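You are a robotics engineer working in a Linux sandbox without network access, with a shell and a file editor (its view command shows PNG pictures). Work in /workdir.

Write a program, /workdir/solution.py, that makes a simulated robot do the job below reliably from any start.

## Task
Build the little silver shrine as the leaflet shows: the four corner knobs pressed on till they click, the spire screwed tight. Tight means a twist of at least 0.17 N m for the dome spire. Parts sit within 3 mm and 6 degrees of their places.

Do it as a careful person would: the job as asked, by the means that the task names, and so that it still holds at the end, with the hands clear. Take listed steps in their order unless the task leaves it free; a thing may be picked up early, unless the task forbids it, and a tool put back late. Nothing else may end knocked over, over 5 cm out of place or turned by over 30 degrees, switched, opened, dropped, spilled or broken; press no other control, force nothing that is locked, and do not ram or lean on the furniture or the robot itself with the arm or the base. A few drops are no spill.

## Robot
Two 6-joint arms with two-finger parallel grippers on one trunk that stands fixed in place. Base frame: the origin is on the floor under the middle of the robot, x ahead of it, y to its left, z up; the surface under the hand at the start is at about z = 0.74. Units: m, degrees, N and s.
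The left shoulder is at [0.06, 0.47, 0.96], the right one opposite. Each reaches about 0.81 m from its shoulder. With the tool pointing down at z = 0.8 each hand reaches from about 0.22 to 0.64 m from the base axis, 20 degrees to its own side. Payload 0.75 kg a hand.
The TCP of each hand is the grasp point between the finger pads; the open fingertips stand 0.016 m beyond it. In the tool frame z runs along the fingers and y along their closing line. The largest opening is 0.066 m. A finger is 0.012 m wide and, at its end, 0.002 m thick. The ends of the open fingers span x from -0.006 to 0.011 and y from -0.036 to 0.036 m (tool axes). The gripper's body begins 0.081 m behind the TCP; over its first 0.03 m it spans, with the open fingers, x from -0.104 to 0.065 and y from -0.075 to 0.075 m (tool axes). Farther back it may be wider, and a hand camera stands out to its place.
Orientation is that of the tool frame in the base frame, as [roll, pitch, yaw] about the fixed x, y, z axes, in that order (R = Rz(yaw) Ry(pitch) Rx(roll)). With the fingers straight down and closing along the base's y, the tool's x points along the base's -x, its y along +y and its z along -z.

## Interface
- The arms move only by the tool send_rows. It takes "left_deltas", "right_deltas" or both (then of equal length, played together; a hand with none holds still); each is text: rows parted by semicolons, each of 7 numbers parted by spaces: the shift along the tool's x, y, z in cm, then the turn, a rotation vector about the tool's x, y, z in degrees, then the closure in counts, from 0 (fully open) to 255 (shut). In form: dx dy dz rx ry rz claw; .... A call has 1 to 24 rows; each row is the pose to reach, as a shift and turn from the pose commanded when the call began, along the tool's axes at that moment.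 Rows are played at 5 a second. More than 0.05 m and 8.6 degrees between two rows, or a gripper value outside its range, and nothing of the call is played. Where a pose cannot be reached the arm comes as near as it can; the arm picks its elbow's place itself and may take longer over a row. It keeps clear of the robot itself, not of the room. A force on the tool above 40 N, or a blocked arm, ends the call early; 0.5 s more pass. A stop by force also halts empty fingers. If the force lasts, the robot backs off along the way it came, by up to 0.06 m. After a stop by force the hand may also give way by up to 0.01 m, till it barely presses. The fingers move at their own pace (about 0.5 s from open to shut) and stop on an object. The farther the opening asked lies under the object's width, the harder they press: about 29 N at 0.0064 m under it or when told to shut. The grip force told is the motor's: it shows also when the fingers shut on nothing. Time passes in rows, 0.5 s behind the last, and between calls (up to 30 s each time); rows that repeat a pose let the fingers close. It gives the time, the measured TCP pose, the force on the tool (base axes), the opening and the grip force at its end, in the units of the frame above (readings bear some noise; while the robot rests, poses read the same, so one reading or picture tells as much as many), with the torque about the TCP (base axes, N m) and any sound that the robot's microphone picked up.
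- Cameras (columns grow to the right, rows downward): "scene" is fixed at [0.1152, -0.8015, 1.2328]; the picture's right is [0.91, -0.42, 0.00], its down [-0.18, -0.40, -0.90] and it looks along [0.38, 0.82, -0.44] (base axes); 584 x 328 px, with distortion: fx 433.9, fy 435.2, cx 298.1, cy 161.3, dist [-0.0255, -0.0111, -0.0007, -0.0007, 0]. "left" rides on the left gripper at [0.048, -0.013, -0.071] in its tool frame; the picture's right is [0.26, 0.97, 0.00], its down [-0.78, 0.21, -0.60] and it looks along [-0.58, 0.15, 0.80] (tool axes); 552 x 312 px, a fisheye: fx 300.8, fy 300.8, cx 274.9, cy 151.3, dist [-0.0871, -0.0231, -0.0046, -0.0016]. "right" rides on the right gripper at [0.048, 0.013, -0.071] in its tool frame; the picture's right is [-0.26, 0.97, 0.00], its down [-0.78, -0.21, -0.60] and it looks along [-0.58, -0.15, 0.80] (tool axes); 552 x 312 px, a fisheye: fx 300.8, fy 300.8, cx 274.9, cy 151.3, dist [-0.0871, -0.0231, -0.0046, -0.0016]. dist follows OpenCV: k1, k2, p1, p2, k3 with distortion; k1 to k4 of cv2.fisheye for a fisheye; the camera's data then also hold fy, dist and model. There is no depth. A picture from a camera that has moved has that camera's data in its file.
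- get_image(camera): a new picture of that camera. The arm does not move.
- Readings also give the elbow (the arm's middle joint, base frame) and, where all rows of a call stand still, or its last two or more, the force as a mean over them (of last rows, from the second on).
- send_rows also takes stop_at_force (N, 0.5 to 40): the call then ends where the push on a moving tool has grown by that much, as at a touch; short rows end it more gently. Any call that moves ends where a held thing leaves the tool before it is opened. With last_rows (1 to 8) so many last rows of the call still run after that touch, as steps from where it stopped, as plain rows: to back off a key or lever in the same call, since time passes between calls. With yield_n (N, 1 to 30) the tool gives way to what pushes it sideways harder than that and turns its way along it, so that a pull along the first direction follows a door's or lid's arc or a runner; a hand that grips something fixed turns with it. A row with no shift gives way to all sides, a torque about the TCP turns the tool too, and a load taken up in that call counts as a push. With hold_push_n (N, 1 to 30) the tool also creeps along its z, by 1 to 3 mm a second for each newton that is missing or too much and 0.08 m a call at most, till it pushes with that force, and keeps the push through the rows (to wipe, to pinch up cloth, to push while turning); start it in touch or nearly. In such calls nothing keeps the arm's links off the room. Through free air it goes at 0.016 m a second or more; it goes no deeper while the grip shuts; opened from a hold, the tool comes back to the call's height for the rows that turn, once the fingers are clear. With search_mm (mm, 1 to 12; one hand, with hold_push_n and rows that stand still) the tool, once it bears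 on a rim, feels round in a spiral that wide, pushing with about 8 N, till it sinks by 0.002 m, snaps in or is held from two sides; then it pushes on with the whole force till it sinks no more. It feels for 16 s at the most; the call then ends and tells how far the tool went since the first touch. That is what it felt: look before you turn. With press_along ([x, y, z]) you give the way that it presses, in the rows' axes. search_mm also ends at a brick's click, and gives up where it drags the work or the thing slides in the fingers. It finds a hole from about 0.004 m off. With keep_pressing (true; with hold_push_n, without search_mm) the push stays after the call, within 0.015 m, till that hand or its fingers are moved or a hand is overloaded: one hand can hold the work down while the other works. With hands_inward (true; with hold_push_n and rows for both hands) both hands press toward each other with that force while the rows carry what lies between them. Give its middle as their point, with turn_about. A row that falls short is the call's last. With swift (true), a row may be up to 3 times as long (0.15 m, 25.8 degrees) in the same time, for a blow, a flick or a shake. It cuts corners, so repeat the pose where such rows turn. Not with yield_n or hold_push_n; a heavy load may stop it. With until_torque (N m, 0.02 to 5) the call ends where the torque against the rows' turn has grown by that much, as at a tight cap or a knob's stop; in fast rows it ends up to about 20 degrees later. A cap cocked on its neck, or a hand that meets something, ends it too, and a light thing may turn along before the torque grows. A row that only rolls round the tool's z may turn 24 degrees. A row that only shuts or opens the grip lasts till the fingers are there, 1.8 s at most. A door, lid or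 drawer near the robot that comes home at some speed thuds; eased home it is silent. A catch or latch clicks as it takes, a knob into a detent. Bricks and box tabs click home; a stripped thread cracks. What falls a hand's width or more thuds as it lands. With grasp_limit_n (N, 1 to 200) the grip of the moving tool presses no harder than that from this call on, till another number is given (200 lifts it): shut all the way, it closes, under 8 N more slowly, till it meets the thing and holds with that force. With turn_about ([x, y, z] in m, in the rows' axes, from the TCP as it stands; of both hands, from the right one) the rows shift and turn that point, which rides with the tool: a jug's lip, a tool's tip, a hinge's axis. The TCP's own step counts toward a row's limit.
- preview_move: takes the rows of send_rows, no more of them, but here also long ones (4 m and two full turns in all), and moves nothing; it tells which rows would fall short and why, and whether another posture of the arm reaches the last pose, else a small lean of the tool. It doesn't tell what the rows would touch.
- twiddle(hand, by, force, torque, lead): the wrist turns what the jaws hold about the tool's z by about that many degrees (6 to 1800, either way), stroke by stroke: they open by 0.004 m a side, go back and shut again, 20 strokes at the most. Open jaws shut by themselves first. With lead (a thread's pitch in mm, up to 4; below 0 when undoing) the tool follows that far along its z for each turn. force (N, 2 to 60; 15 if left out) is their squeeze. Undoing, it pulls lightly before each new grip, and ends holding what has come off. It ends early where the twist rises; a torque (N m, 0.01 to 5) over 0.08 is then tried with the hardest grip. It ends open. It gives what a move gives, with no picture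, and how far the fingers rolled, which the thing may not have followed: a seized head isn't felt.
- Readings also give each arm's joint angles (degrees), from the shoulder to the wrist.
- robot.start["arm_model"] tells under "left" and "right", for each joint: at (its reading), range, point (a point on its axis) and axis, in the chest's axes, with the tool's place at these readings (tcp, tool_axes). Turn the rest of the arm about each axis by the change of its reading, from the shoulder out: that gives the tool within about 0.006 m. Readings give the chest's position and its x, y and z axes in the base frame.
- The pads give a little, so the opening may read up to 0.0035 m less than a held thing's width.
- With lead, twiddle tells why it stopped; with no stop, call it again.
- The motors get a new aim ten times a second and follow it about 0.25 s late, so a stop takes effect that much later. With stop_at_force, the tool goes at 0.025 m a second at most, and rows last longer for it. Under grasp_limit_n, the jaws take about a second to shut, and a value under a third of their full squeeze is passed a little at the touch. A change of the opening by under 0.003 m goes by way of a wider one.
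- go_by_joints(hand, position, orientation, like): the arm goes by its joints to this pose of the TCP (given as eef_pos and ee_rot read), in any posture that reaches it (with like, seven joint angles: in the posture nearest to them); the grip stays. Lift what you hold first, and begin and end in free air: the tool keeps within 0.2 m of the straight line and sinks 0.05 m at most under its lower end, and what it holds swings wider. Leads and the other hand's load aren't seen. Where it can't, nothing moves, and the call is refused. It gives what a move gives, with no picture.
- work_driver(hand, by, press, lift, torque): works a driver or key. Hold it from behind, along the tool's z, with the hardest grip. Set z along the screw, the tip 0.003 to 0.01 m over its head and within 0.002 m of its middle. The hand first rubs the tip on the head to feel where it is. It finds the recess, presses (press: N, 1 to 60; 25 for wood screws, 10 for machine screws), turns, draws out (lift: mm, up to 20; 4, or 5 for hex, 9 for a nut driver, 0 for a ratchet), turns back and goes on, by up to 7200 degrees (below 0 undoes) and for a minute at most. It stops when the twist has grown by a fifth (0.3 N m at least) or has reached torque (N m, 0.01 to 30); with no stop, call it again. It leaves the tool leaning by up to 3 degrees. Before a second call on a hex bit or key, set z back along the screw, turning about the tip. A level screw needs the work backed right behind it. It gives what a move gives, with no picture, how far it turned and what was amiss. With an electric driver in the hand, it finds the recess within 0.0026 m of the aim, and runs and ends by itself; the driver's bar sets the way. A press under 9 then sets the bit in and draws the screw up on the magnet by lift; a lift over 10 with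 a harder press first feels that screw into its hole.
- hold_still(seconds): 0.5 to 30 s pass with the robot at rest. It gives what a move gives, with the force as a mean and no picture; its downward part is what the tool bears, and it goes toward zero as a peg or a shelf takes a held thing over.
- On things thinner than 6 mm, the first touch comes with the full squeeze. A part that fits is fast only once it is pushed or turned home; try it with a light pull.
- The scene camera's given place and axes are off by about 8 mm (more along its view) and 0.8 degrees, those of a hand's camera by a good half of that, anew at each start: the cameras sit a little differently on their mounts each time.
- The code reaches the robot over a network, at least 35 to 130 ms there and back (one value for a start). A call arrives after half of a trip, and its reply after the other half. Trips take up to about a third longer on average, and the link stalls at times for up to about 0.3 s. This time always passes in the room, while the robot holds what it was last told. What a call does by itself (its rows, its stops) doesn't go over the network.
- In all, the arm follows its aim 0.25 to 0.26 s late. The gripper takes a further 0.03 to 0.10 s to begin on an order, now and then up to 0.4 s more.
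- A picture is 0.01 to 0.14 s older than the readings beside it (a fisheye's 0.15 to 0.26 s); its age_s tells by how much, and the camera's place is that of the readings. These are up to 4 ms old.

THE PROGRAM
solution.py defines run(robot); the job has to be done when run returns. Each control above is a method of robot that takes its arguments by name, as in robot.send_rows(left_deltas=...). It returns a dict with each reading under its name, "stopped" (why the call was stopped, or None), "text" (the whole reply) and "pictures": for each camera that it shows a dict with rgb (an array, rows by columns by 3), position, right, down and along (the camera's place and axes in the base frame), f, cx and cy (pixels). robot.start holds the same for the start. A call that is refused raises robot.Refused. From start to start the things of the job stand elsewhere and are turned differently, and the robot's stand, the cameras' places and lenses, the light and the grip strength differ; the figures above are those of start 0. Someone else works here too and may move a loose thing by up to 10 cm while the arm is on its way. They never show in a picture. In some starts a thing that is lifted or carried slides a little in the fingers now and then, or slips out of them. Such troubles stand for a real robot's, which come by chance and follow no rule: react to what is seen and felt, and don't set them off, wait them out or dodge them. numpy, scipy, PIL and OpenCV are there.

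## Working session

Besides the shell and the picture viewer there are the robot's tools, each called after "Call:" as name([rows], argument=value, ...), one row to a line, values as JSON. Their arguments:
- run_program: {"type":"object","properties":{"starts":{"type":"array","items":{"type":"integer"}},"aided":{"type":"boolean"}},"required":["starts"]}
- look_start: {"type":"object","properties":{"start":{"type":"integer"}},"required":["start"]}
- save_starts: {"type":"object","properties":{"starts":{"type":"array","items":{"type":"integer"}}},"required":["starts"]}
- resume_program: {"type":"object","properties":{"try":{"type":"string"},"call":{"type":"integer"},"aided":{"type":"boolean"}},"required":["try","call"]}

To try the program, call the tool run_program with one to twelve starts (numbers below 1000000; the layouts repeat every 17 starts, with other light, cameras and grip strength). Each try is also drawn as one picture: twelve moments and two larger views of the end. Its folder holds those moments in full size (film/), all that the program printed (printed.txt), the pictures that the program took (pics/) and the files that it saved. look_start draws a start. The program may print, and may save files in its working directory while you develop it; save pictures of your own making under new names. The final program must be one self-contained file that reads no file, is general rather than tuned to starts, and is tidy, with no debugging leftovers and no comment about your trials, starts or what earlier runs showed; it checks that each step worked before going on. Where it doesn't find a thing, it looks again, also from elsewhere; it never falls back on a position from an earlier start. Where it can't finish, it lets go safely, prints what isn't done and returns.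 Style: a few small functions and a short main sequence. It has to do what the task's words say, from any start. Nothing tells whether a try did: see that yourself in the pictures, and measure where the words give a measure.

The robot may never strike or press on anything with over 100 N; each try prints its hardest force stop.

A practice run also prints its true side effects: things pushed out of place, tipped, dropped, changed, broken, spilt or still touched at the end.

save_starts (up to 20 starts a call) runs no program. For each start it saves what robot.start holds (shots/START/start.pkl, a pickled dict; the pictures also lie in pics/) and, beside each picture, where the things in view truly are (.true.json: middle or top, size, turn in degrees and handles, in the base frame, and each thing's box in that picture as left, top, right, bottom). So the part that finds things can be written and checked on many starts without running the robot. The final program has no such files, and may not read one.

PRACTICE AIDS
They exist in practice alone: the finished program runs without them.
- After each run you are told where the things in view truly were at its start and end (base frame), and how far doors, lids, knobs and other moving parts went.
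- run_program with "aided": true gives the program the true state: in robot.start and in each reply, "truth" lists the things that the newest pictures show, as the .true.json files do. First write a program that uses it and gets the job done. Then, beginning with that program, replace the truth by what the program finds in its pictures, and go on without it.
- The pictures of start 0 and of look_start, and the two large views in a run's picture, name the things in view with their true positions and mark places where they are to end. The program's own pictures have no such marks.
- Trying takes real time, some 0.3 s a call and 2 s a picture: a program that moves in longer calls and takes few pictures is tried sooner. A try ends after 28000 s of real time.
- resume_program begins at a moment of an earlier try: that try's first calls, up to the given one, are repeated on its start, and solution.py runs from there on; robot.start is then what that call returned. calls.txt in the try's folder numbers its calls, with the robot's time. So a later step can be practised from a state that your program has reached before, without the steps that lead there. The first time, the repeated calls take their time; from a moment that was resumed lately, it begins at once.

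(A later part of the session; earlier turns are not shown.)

Call:
run_program(starts=[100,101,102,103,104,105,106,107,108,109,110,111])

```text
start 100: the program ran to its end; ended at 3005 s after 2118 calls; force stops 0; side effects: none; picture: runs/026_start100/film.png
truly, at the start (base frame, m): shrine plinth middle [0.536, -0.203, 0.771], turned 13.0 degrees; lotus seat middle [0.316, 0.04, 0.762], turned -115.0 degrees; arched panel middle [0.565, -0.34, 0.796], turned -90.0 degrees; side railing middle [0.58, -0.435, 0.775], turned -90.0 degrees; side railing middle [0.59, -0.085, 0.775], turned -90.0 degrees; shrine pillar middle [0.375, -0.34, 0.81], turned -90.0 degrees; shrine pillar middle [0.375, -0.4, 0.81], turned -90.0 degrees; shrine pillar middle [0.445, -0.34, 0.81], turned -90.0 degrees; shrine pillar middle [0.445, -0.4, 0.81], turned -90.0 degrees; shrine roof middle [0.5, -0.011, 0.787], turned -80.0 degrees; fluted dome middle [0.385, 0.005, 0.771], turned -90.0 degrees; corner knob middle [0.313, -0.278, 0.765], turned 49.0 degrees; corner knob middle [0.532, -0.411, 0.765], turned 79.0 degrees; corner knob middle [0.34, -0.351, 0.765], turned 141.0 degrees; corner knob middle [0.424, -0.565, 0.753], turned 96.0 degrees; dome spire middle [0.418, 0.141, 0.765], turned -145.0 degrees
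truly, at the end (base frame, m): shrine plinth middle [0.467, -0.207, 0.771], turned 13.0 degrees; lotus seat middle [0.466, -0.202, 0.786], turned -159.0 degrees; arched panel middle [0.456, -0.159, 0.82], turned -167.0 degrees; side railing middle [0.416, -0.209, 0.799], turned -77.0 degrees; side railing middle [0.514, -0.186, 0.799], turned -77.0 degrees; shrine pillar middle [0.411, -0.173, 0.834], turned -123.0 degrees; shrine pillar middle [0.427, -0.244, 0.834], turned -76.0 degrees; shrine pillar middle [0.502, -0.151, 0.834], turned 86.0 degrees; shrine roof middle [0.464, -0.197, 0.911], turned -167.0 degrees; fluted dome middle [0.385, 0.005, 0.771], turned -90.0 degrees; corner knob middle [0.336, -0.496, 0.765], turned 35.0 degrees; corner knob middle [0.502, -0.151, 0.895], turned -43.0 degrees; corner knob middle [0.411, -0.173, 0.895], turned 113.0 degrees; corner knob middle [0.519, -0.223, 0.895], turned -137.0 degrees; dome spire middle [0.418, 0.141, 0.765], turned -145.0 degrees; green work board middle [0.465, -0.2, 0.753], turned -90.0 degrees
Trouble: something is in the way of the fingers at the roof
Trouble: something is in the way of the fingers at the roof
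Trouble: something is in the way of the fingers at the roof
Trouble: something is in the way of the fingers at the roof
Trouble: the roof would not go in
Trouble: something is in the way of the fingers at the roof
Trouble: something is in the way of the fingers at the roof
Trouble: something is in the way of the fingers at the roof
Trouble: something is in the way of the fingers at the roof
Trouble: something is in the way of the fingers at the roof
Trouble: the corner knob would not go in
Trouble: the corner knob would not go in
Not done: corner knob, dome, spire, clicking the knobs, tightening the spire

start 101: the program ran to its end; ended at 2072 s after 1420 calls; force stops 0; side effects: none; picture: runs/026_start101/film.png
truly, at the start (base frame, m): shrine plinth middle [0.407, -0.162, 0.771], turned 136.0 degrees; lotus seat middle [0.298, -0.344, 0.759], turned 2.0 degrees; arched panel middle [0.565, -0.34, 0.796], turned -90.0 degrees; side railing middle [0.58, -0.435, 0.775], turned -90.0 degrees; side railing middle [0.59, -0.085, 0.775], turned -90.0 degrees; shrine pillar middle [0.375, -0.34, 0.81], turned -90.0 degrees; shrine pillar middle [0.375, -0.4, 0.81], turned -90.0 degrees; shrine pillar middle [0.445, -0.34, 0.81], turned -90.0 degrees; shrine pillar middle [0.445, -0.4, 0.81], turned -90.0 degrees; shrine roof middle [0.541, 0.027, 0.787], turned 15.0 degrees; fluted dome middle [0.411, -0.005, 0.771], turned -177.0 degrees; corner knob middle [0.295, -0.401, 0.753], turned 180.0 degrees; corner knob middle [0.521, -0.35, 0.765], turned -109.0 degrees; corner knob middle [0.528, -0.316, 0.765], turned -100.0 degrees; corner knob middle [0.535, -0.24, 0.765], turned -88.0 degrees; dome spire middle [0.291, 0.111, 0.765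], turned -178.0 degrees
truly, at the end (base frame, m): shrine plinth middle [0.407, -0.161, 0.771], turned 136.0 degrees; lotus seat middle [0.404, -0.165, 0.786], turned -43.0 degrees; arched panel middle [0.373, -0.197, 0.82], turned 136.0 degrees; side railing middle [0.437, -0.203, 0.799], turned -135.0 degrees; side railing middle [0.365, -0.133, 0.799], turned 45.0 degrees; shrine pillar middle [0.342, -0.161, 0.834], turned -122.0 degrees; shrine pillar middle [0.394, -0.108, 0.834], turned 179.0 degrees; shrine pillar middle [0.46, -0.175, 0.834], turned 59.0 degrees; shrine pillar middle [0.408, -0.227, 0.834], turned 0.0 degrees; shrine roof middle [0.401, -0.168, 0.911], turned -46.0 degrees; fluted dome middle [0.4, -0.168, 0.915], turned 137.0 degrees; corner knob middle [0.342, -0.161, 0.895], turned 179.0 degrees; corner knob middle [0.46, -0.175, 0.895], turned -4.0 degrees; corner knob middle [0.394, -0.108, 0.895], turned -177.0 degrees; corner knob middle [0.408, -0.227, 0.895], turned 47.0 degrees; dome spire middle [0.401, -0.168, 0.959], turned 8.0 degrees
Trouble: the fingers missed the spire
Trouble: the fingers missed the spire
Trouble: the spire is not where it was
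Trouble: the fingers missed the spire
Trouble: the fingers missed the spire
Trouble: the fingers missed the spire
The shrine is built; the spire bore a twist of 0.23 N m.

start 102: the program ran to its end; ended at 2537 s after 1837 calls; force stops 0; side effects: none; picture: runs/026_start102/film.png
truly, at the start (base frame, m): shrine plinth middle [0.388, -0.174, 0.771], turned 116.0 degrees; lotus seat middle [0.438, 0.074, 0.762], turned -141.0 degrees; arched panel middle [0.565, -0.29, 0.796], turned -90.0 degrees; side railing middle [0.58, -0.385, 0.775], turned -90.0 degrees; side railing middle [0.59, -0.035, 0.775], turned -90.0 degrees; shrine pillar middle [0.375, -0.29, 0.81], turned -90.0 degrees; shrine pillar middle [0.375, -0.35, 0.81], turned -90.0 degrees; shrine pillar middle [0.445, -0.29, 0.81], turned -90.0 degrees; shrine pillar middle [0.445, -0.35, 0.81], turned -90.0 degrees; shrine roof middle [0.577, 0.077, 0.787], turned -91.0 degrees; fluted dome middle [0.314, 0.109, 0.771], turned -149.0 degrees; corner knob middle [0.477, -0.357, 0.765], turned -80.0 degrees; corner knob middle [0.411, -0.315, 0.765], turned -46.0 degrees; corner knob middle [0.439, -0.383, 0.765], turned 126.0 degrees; corner knob middle [0.596, -0.282, 0.765], turned -18.0 degrees; dome spire middle [0.443, -0.042, 0.777], turned -155.0 degrees
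truly, at the end (base frame, m): shrine plinth middle [0.388, -0.173, 0.771], turned 116.0 degrees; lotus seat middle [0.384, -0.175, 0.786], turned 67.0 degrees; arched panel middle [0.344, -0.194, 0.82], turned -65.0 degrees; side railing middle [0.359, -0.131, 0.799], turned -154.0 degrees; side railing middle [0.401, -0.222, 0.799], turned 26.0 degrees; shrine pillar middle [0.394, -0.119, 0.834], turned 142.0 degrees; shrine pillar middle [0.367, -0.235, 0.834], turned -20.0 degrees; shrine pillar middle [0.326, -0.15, 0.834], turned -161.0 degrees; shrine roof middle [0.38, -0.176, 0.911], turned -65.0 degrees; fluted dome middle [0.381, -0.176, 0.915], turned -139.0 degrees; corner knob middle [0.394, -0.119, 0.895], turned -171.0 degrees; corner knob middle [0.367, -0.235, 0.895], turned 99.0 degrees; corner knob middle [0.434, -0.204, 0.895], turned -142.0 degrees; corner knob middle [0.326, -0.15, 0.895], turned -19.0 degrees; dome spire middle [0.38, -0.176, 0.959], turned 11.0 degrees
The shrine is built; the spire bore a twist of 0.22 N m.

start 103: the program ran to its end; ended at 1304 s after 920 calls; force stops 0; side effects: none; picture: runs/026_start103/film.png
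truly, at the start (base frame, m): shrine plinth middle [0.398, -0.226, 0.771], turned 165.0 degrees; lotus seat middle [0.316, 0.069, 0.762], turned 178.0 degrees; arched panel middle [0.515, -0.34, 0.796], turned -90.0 degrees; side railing middle [0.53, -0.435, 0.775], turned -90.0 degrees; side railing middle [0.54, -0.085, 0.775], turned -90.0 degrees; shrine pillar middle [0.325, -0.34, 0.81], turned -90.0 degrees; shrine pillar middle [0.325, -0.4, 0.81], turned -90.0 degrees; shrine pillar middle [0.395, -0.34, 0.81], turned -90.0 degrees; shrine pillar middle [0.395, -0.4, 0.81], turned -90.0 degrees; shrine roof middle [0.521, 0.039, 0.787], turned 4.0 degrees; fluted dome middle [0.394, -0.023, 0.771], turned -32.0 degrees; corner knob middle [0.27, -0.171, 0.765], turned 171.0 degrees; corner knob middle [0.541, -0.304, 0.765], turned -85.0 degrees; corner knob middle [0.435, -0.428, 0.765], turned 27.0 degrees; corner knob middle [0.59, -0.16, 0.753], turned 54.0 degrees; dome spire middle [0.328, 0.165, 0.75], turned -167.0 degrees
truly, at the end (base frame, m): shrine plinth middle [0.398, -0.226, 0.771], turned 165.0 degrees; lotus seat middle [0.397, -0.231, 0.786], turned 164.0 degrees; arched panel middle [0.386, -0.274, 0.82], turned 165.0 degrees; side railing middle [0.444, -0.248, 0.799], turned -105.0 degrees; side railing middle [0.347, -0.222, 0.799], turned 75.0 degrees; shrine pillar middle [0.36, -0.187, 0.834], turned -165.0 degrees; shrine pillar middle [0.451, -0.212, 0.834], turned 75.0 degrees; shrine pillar middle [0.341, -0.258, 0.834], turned -90.0 degrees; shrine roof middle [0.395, -0.235, 0.911], turned -16.0 degrees; fluted dome middle [0.396, -0.235, 0.915], turned -63.0 degrees; corner knob middle [0.361, -0.187, 0.895], turned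 3.0 degrees; corner knob middle [0.451, -0.212, 0.895], turned 80.0 degrees; corner knob middle [0.432, -0.283, 0.895], turned 146.0 degrees; corner knob middle [0.341, -0.258, 0.895], turned 82.0 degrees; dome spire middle [0.395, -0.235, 0.959], turned -180.0 degrees; green work board middle [0.415, -0.2, 0.753], turned -90.0 degrees
The shrine is built; the spire bore a twist of 0.24 N m.

start 104: the program ran to its end; ended at 1852 s after 1330 calls; force stops 0; side effects: none; picture: runs/026_start104/film.png
truly, at the start (base frame, m): shrine plinth middle [0.436, -0.15, 0.771], turned -90.0 degrees; lotus seat middle [0.318, -0.263, 0.762], turned 103.0 degrees; arched panel middle [0.565, -0.29, 0.796], turned -90.0 degrees; side railing middle [0.58, -0.385, 0.775], turned -90.0 degrees; side railing middle [0.59, -0.035, 0.775], turned -90.0 degrees; shrine pillar middle [0.375, -0.29, 0.81], turned -90.0 degrees; shrine pillar middle [0.375, -0.35, 0.81], turned -90.0 degrees; shrine pillar middle [0.445, -0.29, 0.81], turned -90.0 degrees; shrine pillar middle [0.445, -0.35, 0.81], turned -90.0 degrees; shrine roof middle [0.487, 0.021, 0.787], turned -31.0 degrees; fluted dome middle [0.328, 0.182, 0.767], turned 1.0 degrees; corner knob middle [0.334, -0.199, 0.765], turned -122.0 degrees; corner knob middle [0.496, -0.271, 0.765], turned -27.0 degrees; corner knob middle [0.638, -0.304, 0.753], turned 18.0 degrees; corner knob middle [0.375, -0.251, 0.765], turned 16.0 degrees; dome spire middle [0.439, 0.221, 0.75], turned 144.0 degrees
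truly, at the end (base frame, m): shrine plinth middle [0.436, -0.15, 0.771], turned -90.0 degrees; lotus seat middle [0.441, -0.15, 0.786], turned 163.0 degrees; arched panel middle [0.485, -0.15, 0.82], turned -90.0 degrees; side railing middle [0.445, -0.199, 0.799], turned 180.0 degrees; side railing middle [0.445, -0.1, 0.799], turned -180.0 degrees; shrine pillar middle [0.409, -0.102, 0.834], turned -166.0 degrees; shrine pillar middle [0.408, -0.196, 0.834], turned -75.0 degrees; shrine pillar middle [0.483, -0.103, 0.834], turned 150.0 degrees; shrine roof middle [0.445, -0.15, 0.911], turned -92.0 degrees; fluted dome middle [0.444, -0.15, 0.915], turned 65.0 degrees; corner knob middle [0.409, -0.103, 0.895], turned 27.0 degrees; corner knob middle [0.483, -0.103, 0.895], turned -133.0 degrees; corner knob middle [0.408, -0.196, 0.895], turned -13.0 degrees; dome spire middle [0.445, -0.15, 0.959], turned 157.0 degrees
Trouble: the right arm was stopped: stopped in row 10 (right hand): the held thing left the tool; the commanded pose is now the measured one
The shrine is built; the spire bore a twist of 0.24 N m.

start 105: the program ran to its end; ended at 1390 s after 983 calls; force stops 0; side effects: none; picture: runs/026_start105/film.png
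truly, at the start (base frame, m): shrine plinth middle [0.436, -0.15, 0.771], turned -90.0 degrees; lotus seat middle [0.523, -0.265, 0.762], turned 20.0 degrees; arched panel middle [0.565, -0.29, 0.796], turned -90.0 degrees; side railing middle [0.58, -0.385, 0.775], turned -90.0 degrees; side railing middle [0.59, -0.035, 0.775], turned -90.0 degrees; shrine pillar middle [0.375, -0.29, 0.81], turned -90.0 degrees; shrine pillar middle [0.375, -0.35, 0.81], turned -90.0 degrees; shrine pillar middle [0.445, -0.29, 0.81], turned -90.0 degrees; shrine pillar middle [0.445, -0.35, 0.81], turned -90.0 degrees; shrine roof middle [0.566, 0.075, 0.787], turned 78.0 degrees; fluted dome middle [0.295, 0.092, 0.768], turned 85.0 degrees; corner knob middle [0.322, -0.216, 0.765], turned 2.0 degrees; corner knob middle [0.333, -0.142, 0.765], turned -161.0 degrees; corner knob middle [0.386, -0.519, 0.753], turned -135.0 degrees; corner knob middle [0.641, -0.403, 0.753], turned -148.0 degrees; dome spire middle [0.486, -0.031, 0.777], turned -18.0 degrees
truly, at the end (base frame, m): shrine plinth middle [0.436, -0.15, 0.771], turned -90.0 degrees; lotus seat middle [0.441, -0.15, 0.786], turned 50.0 degrees; arched panel middle [0.485, -0.15, 0.82], turned -90.0 degrees; side railing middle [0.445, -0.2, 0.799], turned 180.0 degrees; side railing middle [0.446, -0.1, 0.799], turned -179.0 degrees; shrine pillar middle [0.483, -0.103, 0.834], turned 136.0 degrees; shrine pillar middle [0.408, -0.197, 0.834], turned -60.0 degrees; shrine pillar middle [0.482, -0.197, 0.834], turned 1.0 degrees; shrine pillar middle [0.408, -0.103, 0.834], turned -151.0 degrees; shrine roof middle [0.445, -0.15, 0.911], turned 90.0 degrees; fluted dome middle [0.445, -0.151, 0.915], turned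 175.0 degrees; corner knob middle [0.408, -0.103, 0.895], turned 137.0 degrees; corner knob middle [0.408, -0.197, 0.895], turned 82.0 degrees; corner knob middle [0.483, -0.103, 0.895], turned 120.0 degrees; corner knob middle [0.482, -0.197, 0.895], turned -38.0 degrees; dome spire middle [0.445, -0.15, 0.959], turned 117.0 degrees
The shrine is built; the spire bore a twist of 0.25 N m.

start 106: the program ran to its end; ended at 1410 s after 948 calls; force stops 0; side effects: none; picture: runs/026_start106/film.png
truly, at the start (base frame, m): shrine plinth middle [0.452, -0.143, 0.771], turned -90.0 degrees; lotus seat middle [0.275, -0.176, 0.762], turned -151.0 degrees; arched panel middle [0.515, -0.34, 0.796], turned -90.0 degrees; side railing middle [0.53, -0.435, 0.775], turned -90.0 degrees; side railing middle [0.54, -0.085, 0.775], turned -90.0 degrees; shrine pillar middle [0.325, -0.34, 0.81], turned -90.0 degrees; shrine pillar middle [0.325, -0.4, 0.81], turned -90.0 degrees; shrine pillar middle [0.395, -0.34, 0.81], turned -90.0 degrees; shrine pillar middle [0.395, -0.4, 0.81], turned -90.0 degrees; shrine roof middle [0.475, 0.035, 0.787], turned -90.0 degrees; fluted dome middle [0.347, 0.072, 0.771], turned 117.0 degrees; corner knob middle [0.585, -0.42, 0.753], turned 41.0 degrees; corner knob middle [0.499, -0.27, 0.765], turned -44.0 degrees; corner knob middle [0.364, -0.539, 0.748], turned -180.0 degrees; corner knob middle [0.354, -0.201, 0.765], turned -71.0 degrees; dome spire middle [0.313, 0.14, 0.765], turned 103.0 degrees
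truly, at the end (base frame, m): shrine plinth middle [0.452, -0.143, 0.771], turned -90.0 degrees; arched panel middle [0.501, -0.143, 0.82], turned -90.0 degrees; side railing middle [0.462, -0.093, 0.799], turned 180.0 degrees; side railing middle [0.461, -0.193, 0.799], turned -1.0 degrees; shrine pillar middle [0.498, -0.19, 0.834], turned 1.0 degrees; shrine pillar middle [0.499, -0.096, 0.834], turned 135.0 degrees; shrine pillar middle [0.424, -0.19, 0.834], turned -59.0 degrees; shrine pillar middle [0.425, -0.096, 0.834], turned -150.0 degrees; shrine roof middle [0.461, -0.143, 0.911], turned -91.0 degrees; fluted dome middle [0.461, -0.143, 0.915], turned 102.0 degrees; corner knob middle [0.425, -0.096, 0.895], turned -4.0 degrees; corner knob middle [0.499, -0.096, 0.895], turned -130.0 degrees; corner knob middle [0.498, -0.19, 0.895], turned -130.0 degrees; dome spire middle [0.461, -0.143, 0.959], turned 56.0 degrees; green work board middle [0.415, -0.2, 0.753], turned -90.0 degrees
The shrine is built; the spire bore a twist of 0.23 N m.

start 107: the program ran to its end; ended at 1490 s after 1079 calls; force stops 0; side effects: none; picture: runs/026_start107/film.png
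truly, at the start (base frame, m): shrine plinth middle [0.391, -0.183, 0.771], turned 2.0 degrees; lotus seat middle [0.582, -0.179, 0.759], turned 178.0 degrees; arched panel middle [0.515, -0.29, 0.796], turned -90.0 degrees; side railing middle [0.53, -0.385, 0.775], turned -90.0 degrees; side railing middle [0.54, -0.035, 0.775], turned -90.0 degrees; shrine pillar middle [0.325, -0.29, 0.81], turned -90.0 degrees; shrine pillar middle [0.325, -0.35, 0.81], turned -90.0 degrees; shrine pillar middle [0.395, -0.29, 0.81], turned -90.0 degrees; shrine pillar middle [0.395, -0.35, 0.81], turned -90.0 degrees; shrine roof middle [0.344, 0.192, 0.784], turned -52.0 degrees; fluted dome middle [0.316, 0.034, 0.771], turned 170.0 degrees; corner knob middle [0.265, -0.318, 0.765], turned -105.0 degrees; corner knob middle [0.592, -0.349, 0.748], turned 110.0 degrees; corner knob middle [0.263, -0.235, 0.765], turned 2.0 degrees; corner knob middle [0.325, -0.483, 0.753], turned 19.0 degrees; dome spire middle [0.278, -0.083, 0.777], turned 40.0 degrees
truly, at the end (base frame, m): shrine plinth middle [0.391, -0.183, 0.771], turned 2.0 degrees; lotus seat middle [0.392, -0.178, 0.786], turned -59.0 degrees; arched panel middle [0.389, -0.134, 0.82], turned -178.0 degrees; side railing middle [0.341, -0.175, 0.799], turned -89.0 degrees; side railing middle [0.441, -0.173, 0.799], turned -88.0 degrees; shrine pillar middle [0.343, -0.138, 0.834], turned -149.0 degrees; shrine pillar middle [0.345, -0.213, 0.834], turned -75.0 degrees; shrine pillar middle [0.437, -0.135, 0.834], turned 75.0 degrees; shrine pillar middle [0.439, -0.21, 0.834], turned 32.0 degrees; shrine roof middle [0.39, -0.174, 0.911], turned -179.0 degrees; fluted dome middle [0.39, -0.174, 0.915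], turned 156.0 degrees; corner knob middle [0.437, -0.135, 0.895], turned -16.0 degrees; corner knob middle [0.345, -0.212, 0.895], turned 18.0 degrees; corner knob middle [0.343, -0.138, 0.895], turned 77.0 degrees; corner knob middle [0.439, -0.21, 0.895], turned -117.0 degrees; dome spire middle [0.39, -0.174, 0.959], turned -49.0 degrees
The shrine is built; the spire bore a twist of 0.24 N m.

start 108: the program ran to its end; ended at 1319 s after 900 calls; force stops 0; side effects: none; picture: runs/026_start108/film.png
truly, at the start (base frame, m): shrine plinth middle [0.538, -0.12, 0.771], turned -173.0 degrees; lotus seat middle [0.545, -0.337, 0.762], turned -175.0 degrees; arched panel middle [0.615, -0.29, 0.796], turned -90.0 degrees; side railing middle [0.63, -0.385, 0.775], turned -90.0 degrees; side railing middle [0.64, -0.035, 0.775], turned -90.0 degrees; shrine pillar middle [0.425, -0.29, 0.81], turned -90.0 degrees; shrine pillar middle [0.425, -0.35, 0.81], turned -90.0 degrees; shrine pillar middle [0.495, -0.29, 0.81], turned -90.0 degrees; shrine pillar middle [0.495, -0.35, 0.81], turned -90.0 degrees; shrine roof middle [0.575, 0.085, 0.787], turned -90.0 degrees; fluted dome middle [0.378, 0.065, 0.771], turned 0.0 degrees; corner knob middle [0.336, -0.276, 0.753], turned -101.0 degrees; corner knob middle [0.343, -0.23, 0.753], turned 53.0 degrees; corner knob middle [0.39, -0.38, 0.765], turned 4.0 degrees; corner knob middle [0.653, -0.29, 0.765], turned -117.0 degrees; dome spire middle [0.44, 0.045, 0.777], turned 32.0 degrees
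truly, at the end (base frame, m): shrine plinth middle [0.46, -0.175, 0.771], turned -175.0 degrees; lotus seat middle [0.461, -0.18, 0.786], turned 82.0 degrees; arched panel middle [0.464, -0.224, 0.82], turned 4.0 degrees; side railing middle [0.511, -0.18, 0.799], turned 95.0 degrees; side railing middle [0.411, -0.188, 0.799], turned 94.0 degrees; shrine pillar middle [0.411, -0.15, 0.834], turned -147.0 degrees; shrine pillar middle [0.511, -0.217, 0.834], turned 48.0 degrees; shrine pillar middle [0.417, -0.224, 0.834], turned -86.0 degrees; shrine pillar middle [0.505, -0.143, 0.834], turned 139.0 degrees; shrine roof middle [0.461, -0.184, 0.911], turned -177.0 degrees; fluted dome middle [0.46, -0.184, 0.915], turned -12.0 degrees; corner knob middle [0.511, -0.217, 0.895], turned -141.0 degrees; corner knob middle [0.417, -0.224, 0.895], turned -81.0 degrees; corner knob middle [0.505, -0.143, 0.895], turned -126.0 degrees; corner knob middle [0.411, -0.15, 0.895], turned -158.0 degrees; dome spire middle [0.461, -0.184, 0.959], turned -57.0 degrees
The shrine is built; the spire bore a twist of 0.25 N m.

start 109: the program ran to its end; ended at 1350 s after 971 calls; force stops 0; side effects: none; picture: runs/026_start109/film.png
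truly, at the start (base frame, m): shrine plinth middle [0.371, -0.235, 0.771], turned 12.0 degrees; lotus seat middle [0.336, -0.055, 0.762], turned -70.0 degrees; arched panel middle [0.565, -0.34, 0.796], turned -90.0 degrees; side railing middle [0.58, -0.435, 0.775], turned -90.0 degrees; side railing middle [0.59, -0.085, 0.775], turned -90.0 degrees; shrine pillar middle [0.375, -0.34, 0.81], turned -90.0 degrees; shrine pillar middle [0.375, -0.4, 0.81], turned -90.0 degrees; shrine pillar middle [0.445, -0.34, 0.81], turned -90.0 degrees; shrine pillar middle [0.445, -0.4, 0.81], turned -90.0 degrees; shrine roof middle [0.395, 0.147, 0.784], turned -41.0 degrees; fluted dome middle [0.569, -0.231, 0.771], turned 67.0 degrees; corner knob middle [0.47, -0.535, 0.753], turned -59.0 degrees; corner knob middle [0.285, -0.411, 0.748], turned -93.0 degrees; corner knob middle [0.502, -0.37, 0.765], turned -61.0 degrees; corner knob middle [0.509, -0.439, 0.765], turned -97.0 degrees; dome spire middle [0.336, 0.025, 0.777], turned -18.0 degrees
truly, at the end (base frame, m): shrine plinth middle [0.371, -0.235, 0.771], turned 11.0 degrees; lotus seat middle [0.37, -0.23, 0.786], turned 16.0 degrees; arched panel middle [0.361, -0.187, 0.82], turned -169.0 degrees; side railing middle [0.418, -0.215, 0.799], turned -78.0 degrees; side railing middle [0.321, -0.235, 0.799], turned -79.0 degrees; shrine pillar middle [0.33, -0.272, 0.834], turned -81.0 degrees; shrine pillar middle [0.408, -0.18, 0.834], turned 85.0 degrees; shrine pillar middle [0.316, -0.198, 0.834], turned -125.0 degrees; shrine roof middle [0.37, -0.226, 0.911], turned -169.0 degrees; fluted dome middle [0.37, -0.226, 0.915], turned 76.0 degrees; corner knob middle [0.316, -0.198, 0.895], turned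 27.0 degrees; corner knob middle [0.33, -0.272, 0.895], turned 10.0 degrees; corner knob middle [0.408, -0.18, 0.895], turned 173.0 degrees; corner knob middle [0.423, -0.253, 0.895], turned 33.0 degrees; dome spire middle [0.37, -0.226, 0.959], turned -23.0 degrees; green work board middle [0.465, -0.2, 0.753], turned -90.0 degrees
The shrine is built; the spire bore a twist of 0.25 N m.

start 110: the program ran to its end; ended at 1389 s after 963 calls; force stops 0; side effects: none; picture: runs/026_start110/film.png
truly, at the start (base frame, m): shrine plinth middle [0.386, -0.15, 0.771], turned -90.0 degrees; lotus seat middle [0.5, -0.181, 0.762], turned -78.0 degrees; arched panel middle [0.515, -0.29, 0.796], turned -90.0 degrees; side railing middle [0.53, -0.385, 0.775], turned -90.0 degrees; side railing middle [0.54, -0.035, 0.775], turned -90.0 degrees; shrine pillar middle [0.325, -0.29, 0.81], turned -90.0 degrees; shrine pillar middle [0.325, -0.35, 0.81], turned -90.0 degrees; shrine pillar middle [0.395, -0.29, 0.81], turned -90.0 degrees; shrine pillar middle [0.395, -0.35, 0.81], turned -90.0 degrees; shrine roof middle [0.454, 0.062, 0.787], turned -4.0 degrees; fluted dome middle [0.265, 0.134, 0.771], turned -109.0 degrees; corner knob middle [0.486, -0.24, 0.765], turned -83.0 degrees; corner knob middle [0.57, -0.395, 0.765], turned 85.0 degrees; corner knob middle [0.573, -0.14, 0.765], turned 52.0 degrees; corner knob middle [0.266, -0.439, 0.765], turned -119.0 degrees; dome spire middle [0.572, 0.063, 0.777], turned 88.0 degrees
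truly, at the end (base frame, m): shrine plinth middle [0.386, -0.15, 0.771], turned -90.0 degrees; lotus seat middle [0.391, -0.15, 0.786], turned -116.0 degrees; arched panel middle [0.435, -0.15, 0.82], turned -90.0 degrees; side railing middle [0.395, -0.2, 0.799], turned -180.0 degrees; side railing middle [0.395, -0.1, 0.799], turned 180.0 degrees; shrine pillar middle [0.432, -0.197, 0.834], turned -1.0 degrees; shrine pillar middle [0.358, -0.103, 0.834], turned -166.0 degrees; shrine pillar middle [0.433, -0.103, 0.834], turned 134.0 degrees; shrine pillar middle [0.358, -0.197, 0.834], turned -61.0 degrees; shrine roof middle [0.395, -0.15, 0.911], turned -92.0 degrees; fluted dome middle [0.396, -0.15, 0.915], turned -171.0 degrees; corner knob middle [0.358, -0.197, 0.895], turned -8.0 degrees; corner knob middle [0.433, -0.103, 0.895], turned -111.0 degrees; corner knob middle [0.432, -0.197, 0.895], turned -70.0 degrees; corner knob middle [0.358, -0.103, 0.895], turned -167.0 degrees; dome spire middle [0.395, -0.15, 0.959], turned 11.0 degrees
Trouble: the lotus seat is not where it was
The shrine is built; the spire bore a twist of 0.24 N m.

start 111: the program ran to its end; ended at 1643 s after 1199 calls; force stops 0; side effects: none; picture: runs/026_start111/film.png
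truly, at the start (base frame, m): shrine plinth middle [0.44, -0.087, 0.771], turned -169.0 degrees; lotus seat middle [0.378, 0.123, 0.762], turned 80.0 degrees; arched panel middle [0.515, -0.29, 0.796], turned -90.0 degrees; side railing middle [0.53, -0.385, 0.775], turned -90.0 degrees; side railing middle [0.54, -0.035, 0.775], turned -90.0 degrees; shrine pillar middle [0.325, -0.29, 0.81], turned -90.0 degrees; shrine pillar middle [0.325, -0.35, 0.81], turned -90.0 degrees; shrine pillar middle [0.395, -0.29, 0.81], turned -90.0 degrees; shrine pillar middle [0.395, -0.35, 0.81], turned -90.0 degrees; shrine roof middle [0.475, 0.085, 0.787], turned -90.0 degrees; fluted dome middle [0.29, 0.01, 0.771], turned 41.0 degrees; corner knob middle [0.446, -0.299, 0.765], turned 108.0 degrees; corner knob middle [0.287, -0.202, 0.765], turned 100.0 degrees; corner knob middle [0.31, -0.255, 0.765], turned -94.0 degrees; corner knob middle [0.358, -0.325, 0.765], turned -87.0 degrees; dome spire middle [0.274, -0.096, 0.777], turned -14.0 degrees
truly, at the end (base frame, m): shrine plinth middle [0.44, -0.087, 0.771], turned -169.0 degrees; lotus seat middle [0.441, -0.092, 0.786], turned 0.0 degrees; arched panel middle [0.45, -0.135, 0.82], turned -169.0 degrees; side railing middle [0.492, -0.086, 0.799], turned -79.0 degrees; side railing middle [0.393, -0.105, 0.799], turned 101.0 degrees; shrine pillar middle [0.482, -0.05, 0.834], turned 131.0 degrees; shrine pillar middle [0.403, -0.14, 0.834], turned -79.0 degrees; shrine pillar middle [0.389, -0.068, 0.834], turned -140.0 degrees; shrine roof middle [0.442, -0.095, 0.911], turned 9.0 degrees; fluted dome middle [0.442, -0.095, 0.915], turned -9.0 degrees; corner knob middle [0.482, -0.05, 0.895], turned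 -17.0 degrees; corner knob middle [0.389, -0.068, 0.895], turned 4.0 degrees; corner knob middle [0.403, -0.14, 0.895], turned -124.0 degrees; corner knob middle [0.495, -0.124, 0.895], turned 73.0 degrees; dome spire middle [0.442, -0.095, 0.959], turned 140.0 degrees; green work board middle [0.415, -0.15, 0.753], turned -90.0 degrees
The shrine is built; the spire bore a twist of 0.22 N m.
```

```bash
cd /workdir && ls && ls runs | tail -15 && cat runs/026_start100/printed.txt && wc -l solution.py && diff -rq src src_run026
```

```text
b1.py
b2.py
b3.py
b4.py
b5.npy
b5.py
b6.py
b7.py
b8.py
b9.py
body.pkl
build.py
bundle.py
c1.py
c10.py
c2.py
c3.py
c4.py
c5.py
c6.py
c7.py
c8.py
c9.py
calls.py
cam0.py
d1.py
d2.py
d3.py
d4.py
d5.py
d6.py
d7.py
d8.py
dev.py
dev.txt
dry.py
dry2.py
dry_all.sh
e1.py
e2.py
e3.py
e4.py
e5.py
e6.py
e7.py
e8.py
e9.py
ed.py
f1.py
finger.pkl
fit0.py
fv.py
h1.py
h2.py
h3.py
hook.py
k1.py
k10.py
k11.py
k12.py
k2.py
k3.py
k4.py
k5.py
k6.py
k7.py
k8.py
k9.py
kin19.pkl
kin3.pkl
kin38.pkl
kin57.pkl
kin76.pkl
kin95.pkl
l1.py
l2.py
l3.py
l4.py
l5.py
lg.sh
lg2.sh
lib.py
lib0.py
lib1.py
m1.py
m_all.py
m_finger.py
m_holder.py
m_knob.py
m_pl2.py
m_plinth.py
mkres.py
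mont.py
o1.txt
o2.txt
p1.py
p2.py
p3.py
p4.py
p5.py
pics
q1.py
q2.py
q3.py
q4.py
q5.py
q6.py
q7.py
q8.py
r1.py
r2.py
r3.py
r4.py
r5.py
r6.py
r7.py
r8.py
rr.py
runs
s1.py
s2.py
sh.py
shots
show.py
solution.py
src
src_ctx10a
src_ctx4
src_ctx7
src_ctx9a
src_run018
src_run020
src_run021
src_run022
src_run023
src_run024
src_run026
st1.py
st2.py
st3.py
st4.py
st5.py
st6.py
start0
t1.py
t10.py
t11.py
t12.py
t2.py
t3.py
t4.py
t5.py
t6.py
t7.py
t8.py
t9.py
tab.py
track.py
v
w1.py
w2.py
w3.py
w4.py
w5.py
w6.py
w7.py
x1.py
x_body.py
x_data.py
x_e.py
x_exp1.py
x_res.py
x_truth.py
y1.py
025_start74
025_start86
025_start92
026_start100
026_start101
026_start102
026_start103
026_start104
026_start105
026_start106
026_start107
026_start108
026_start109
026_start110
026_start111
Trouble: something is in the way of the fingers at the roof
Trouble: something is in the way of the fingers at the roof
Trouble: something is in the way of the fingers at the roof
Trouble: something is in the way of the fingers at the roof
Trouble: the roof would not go in
Trouble: something is in the way of the fingers at the roof
Trouble: something is in the way of the fingers at the roof
Trouble: something is in the way of the fingers at the roof
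Trouble: something is in the way of the fingers at the roof
Trouble: something is in the way of the fingers at the roof
Trouble: the corner knob would not go in
Trouble: the corner knob would not go in
Not done: corner knob, dome, spire, clicking the knobs, tightening the spire
1963 solution.py
```

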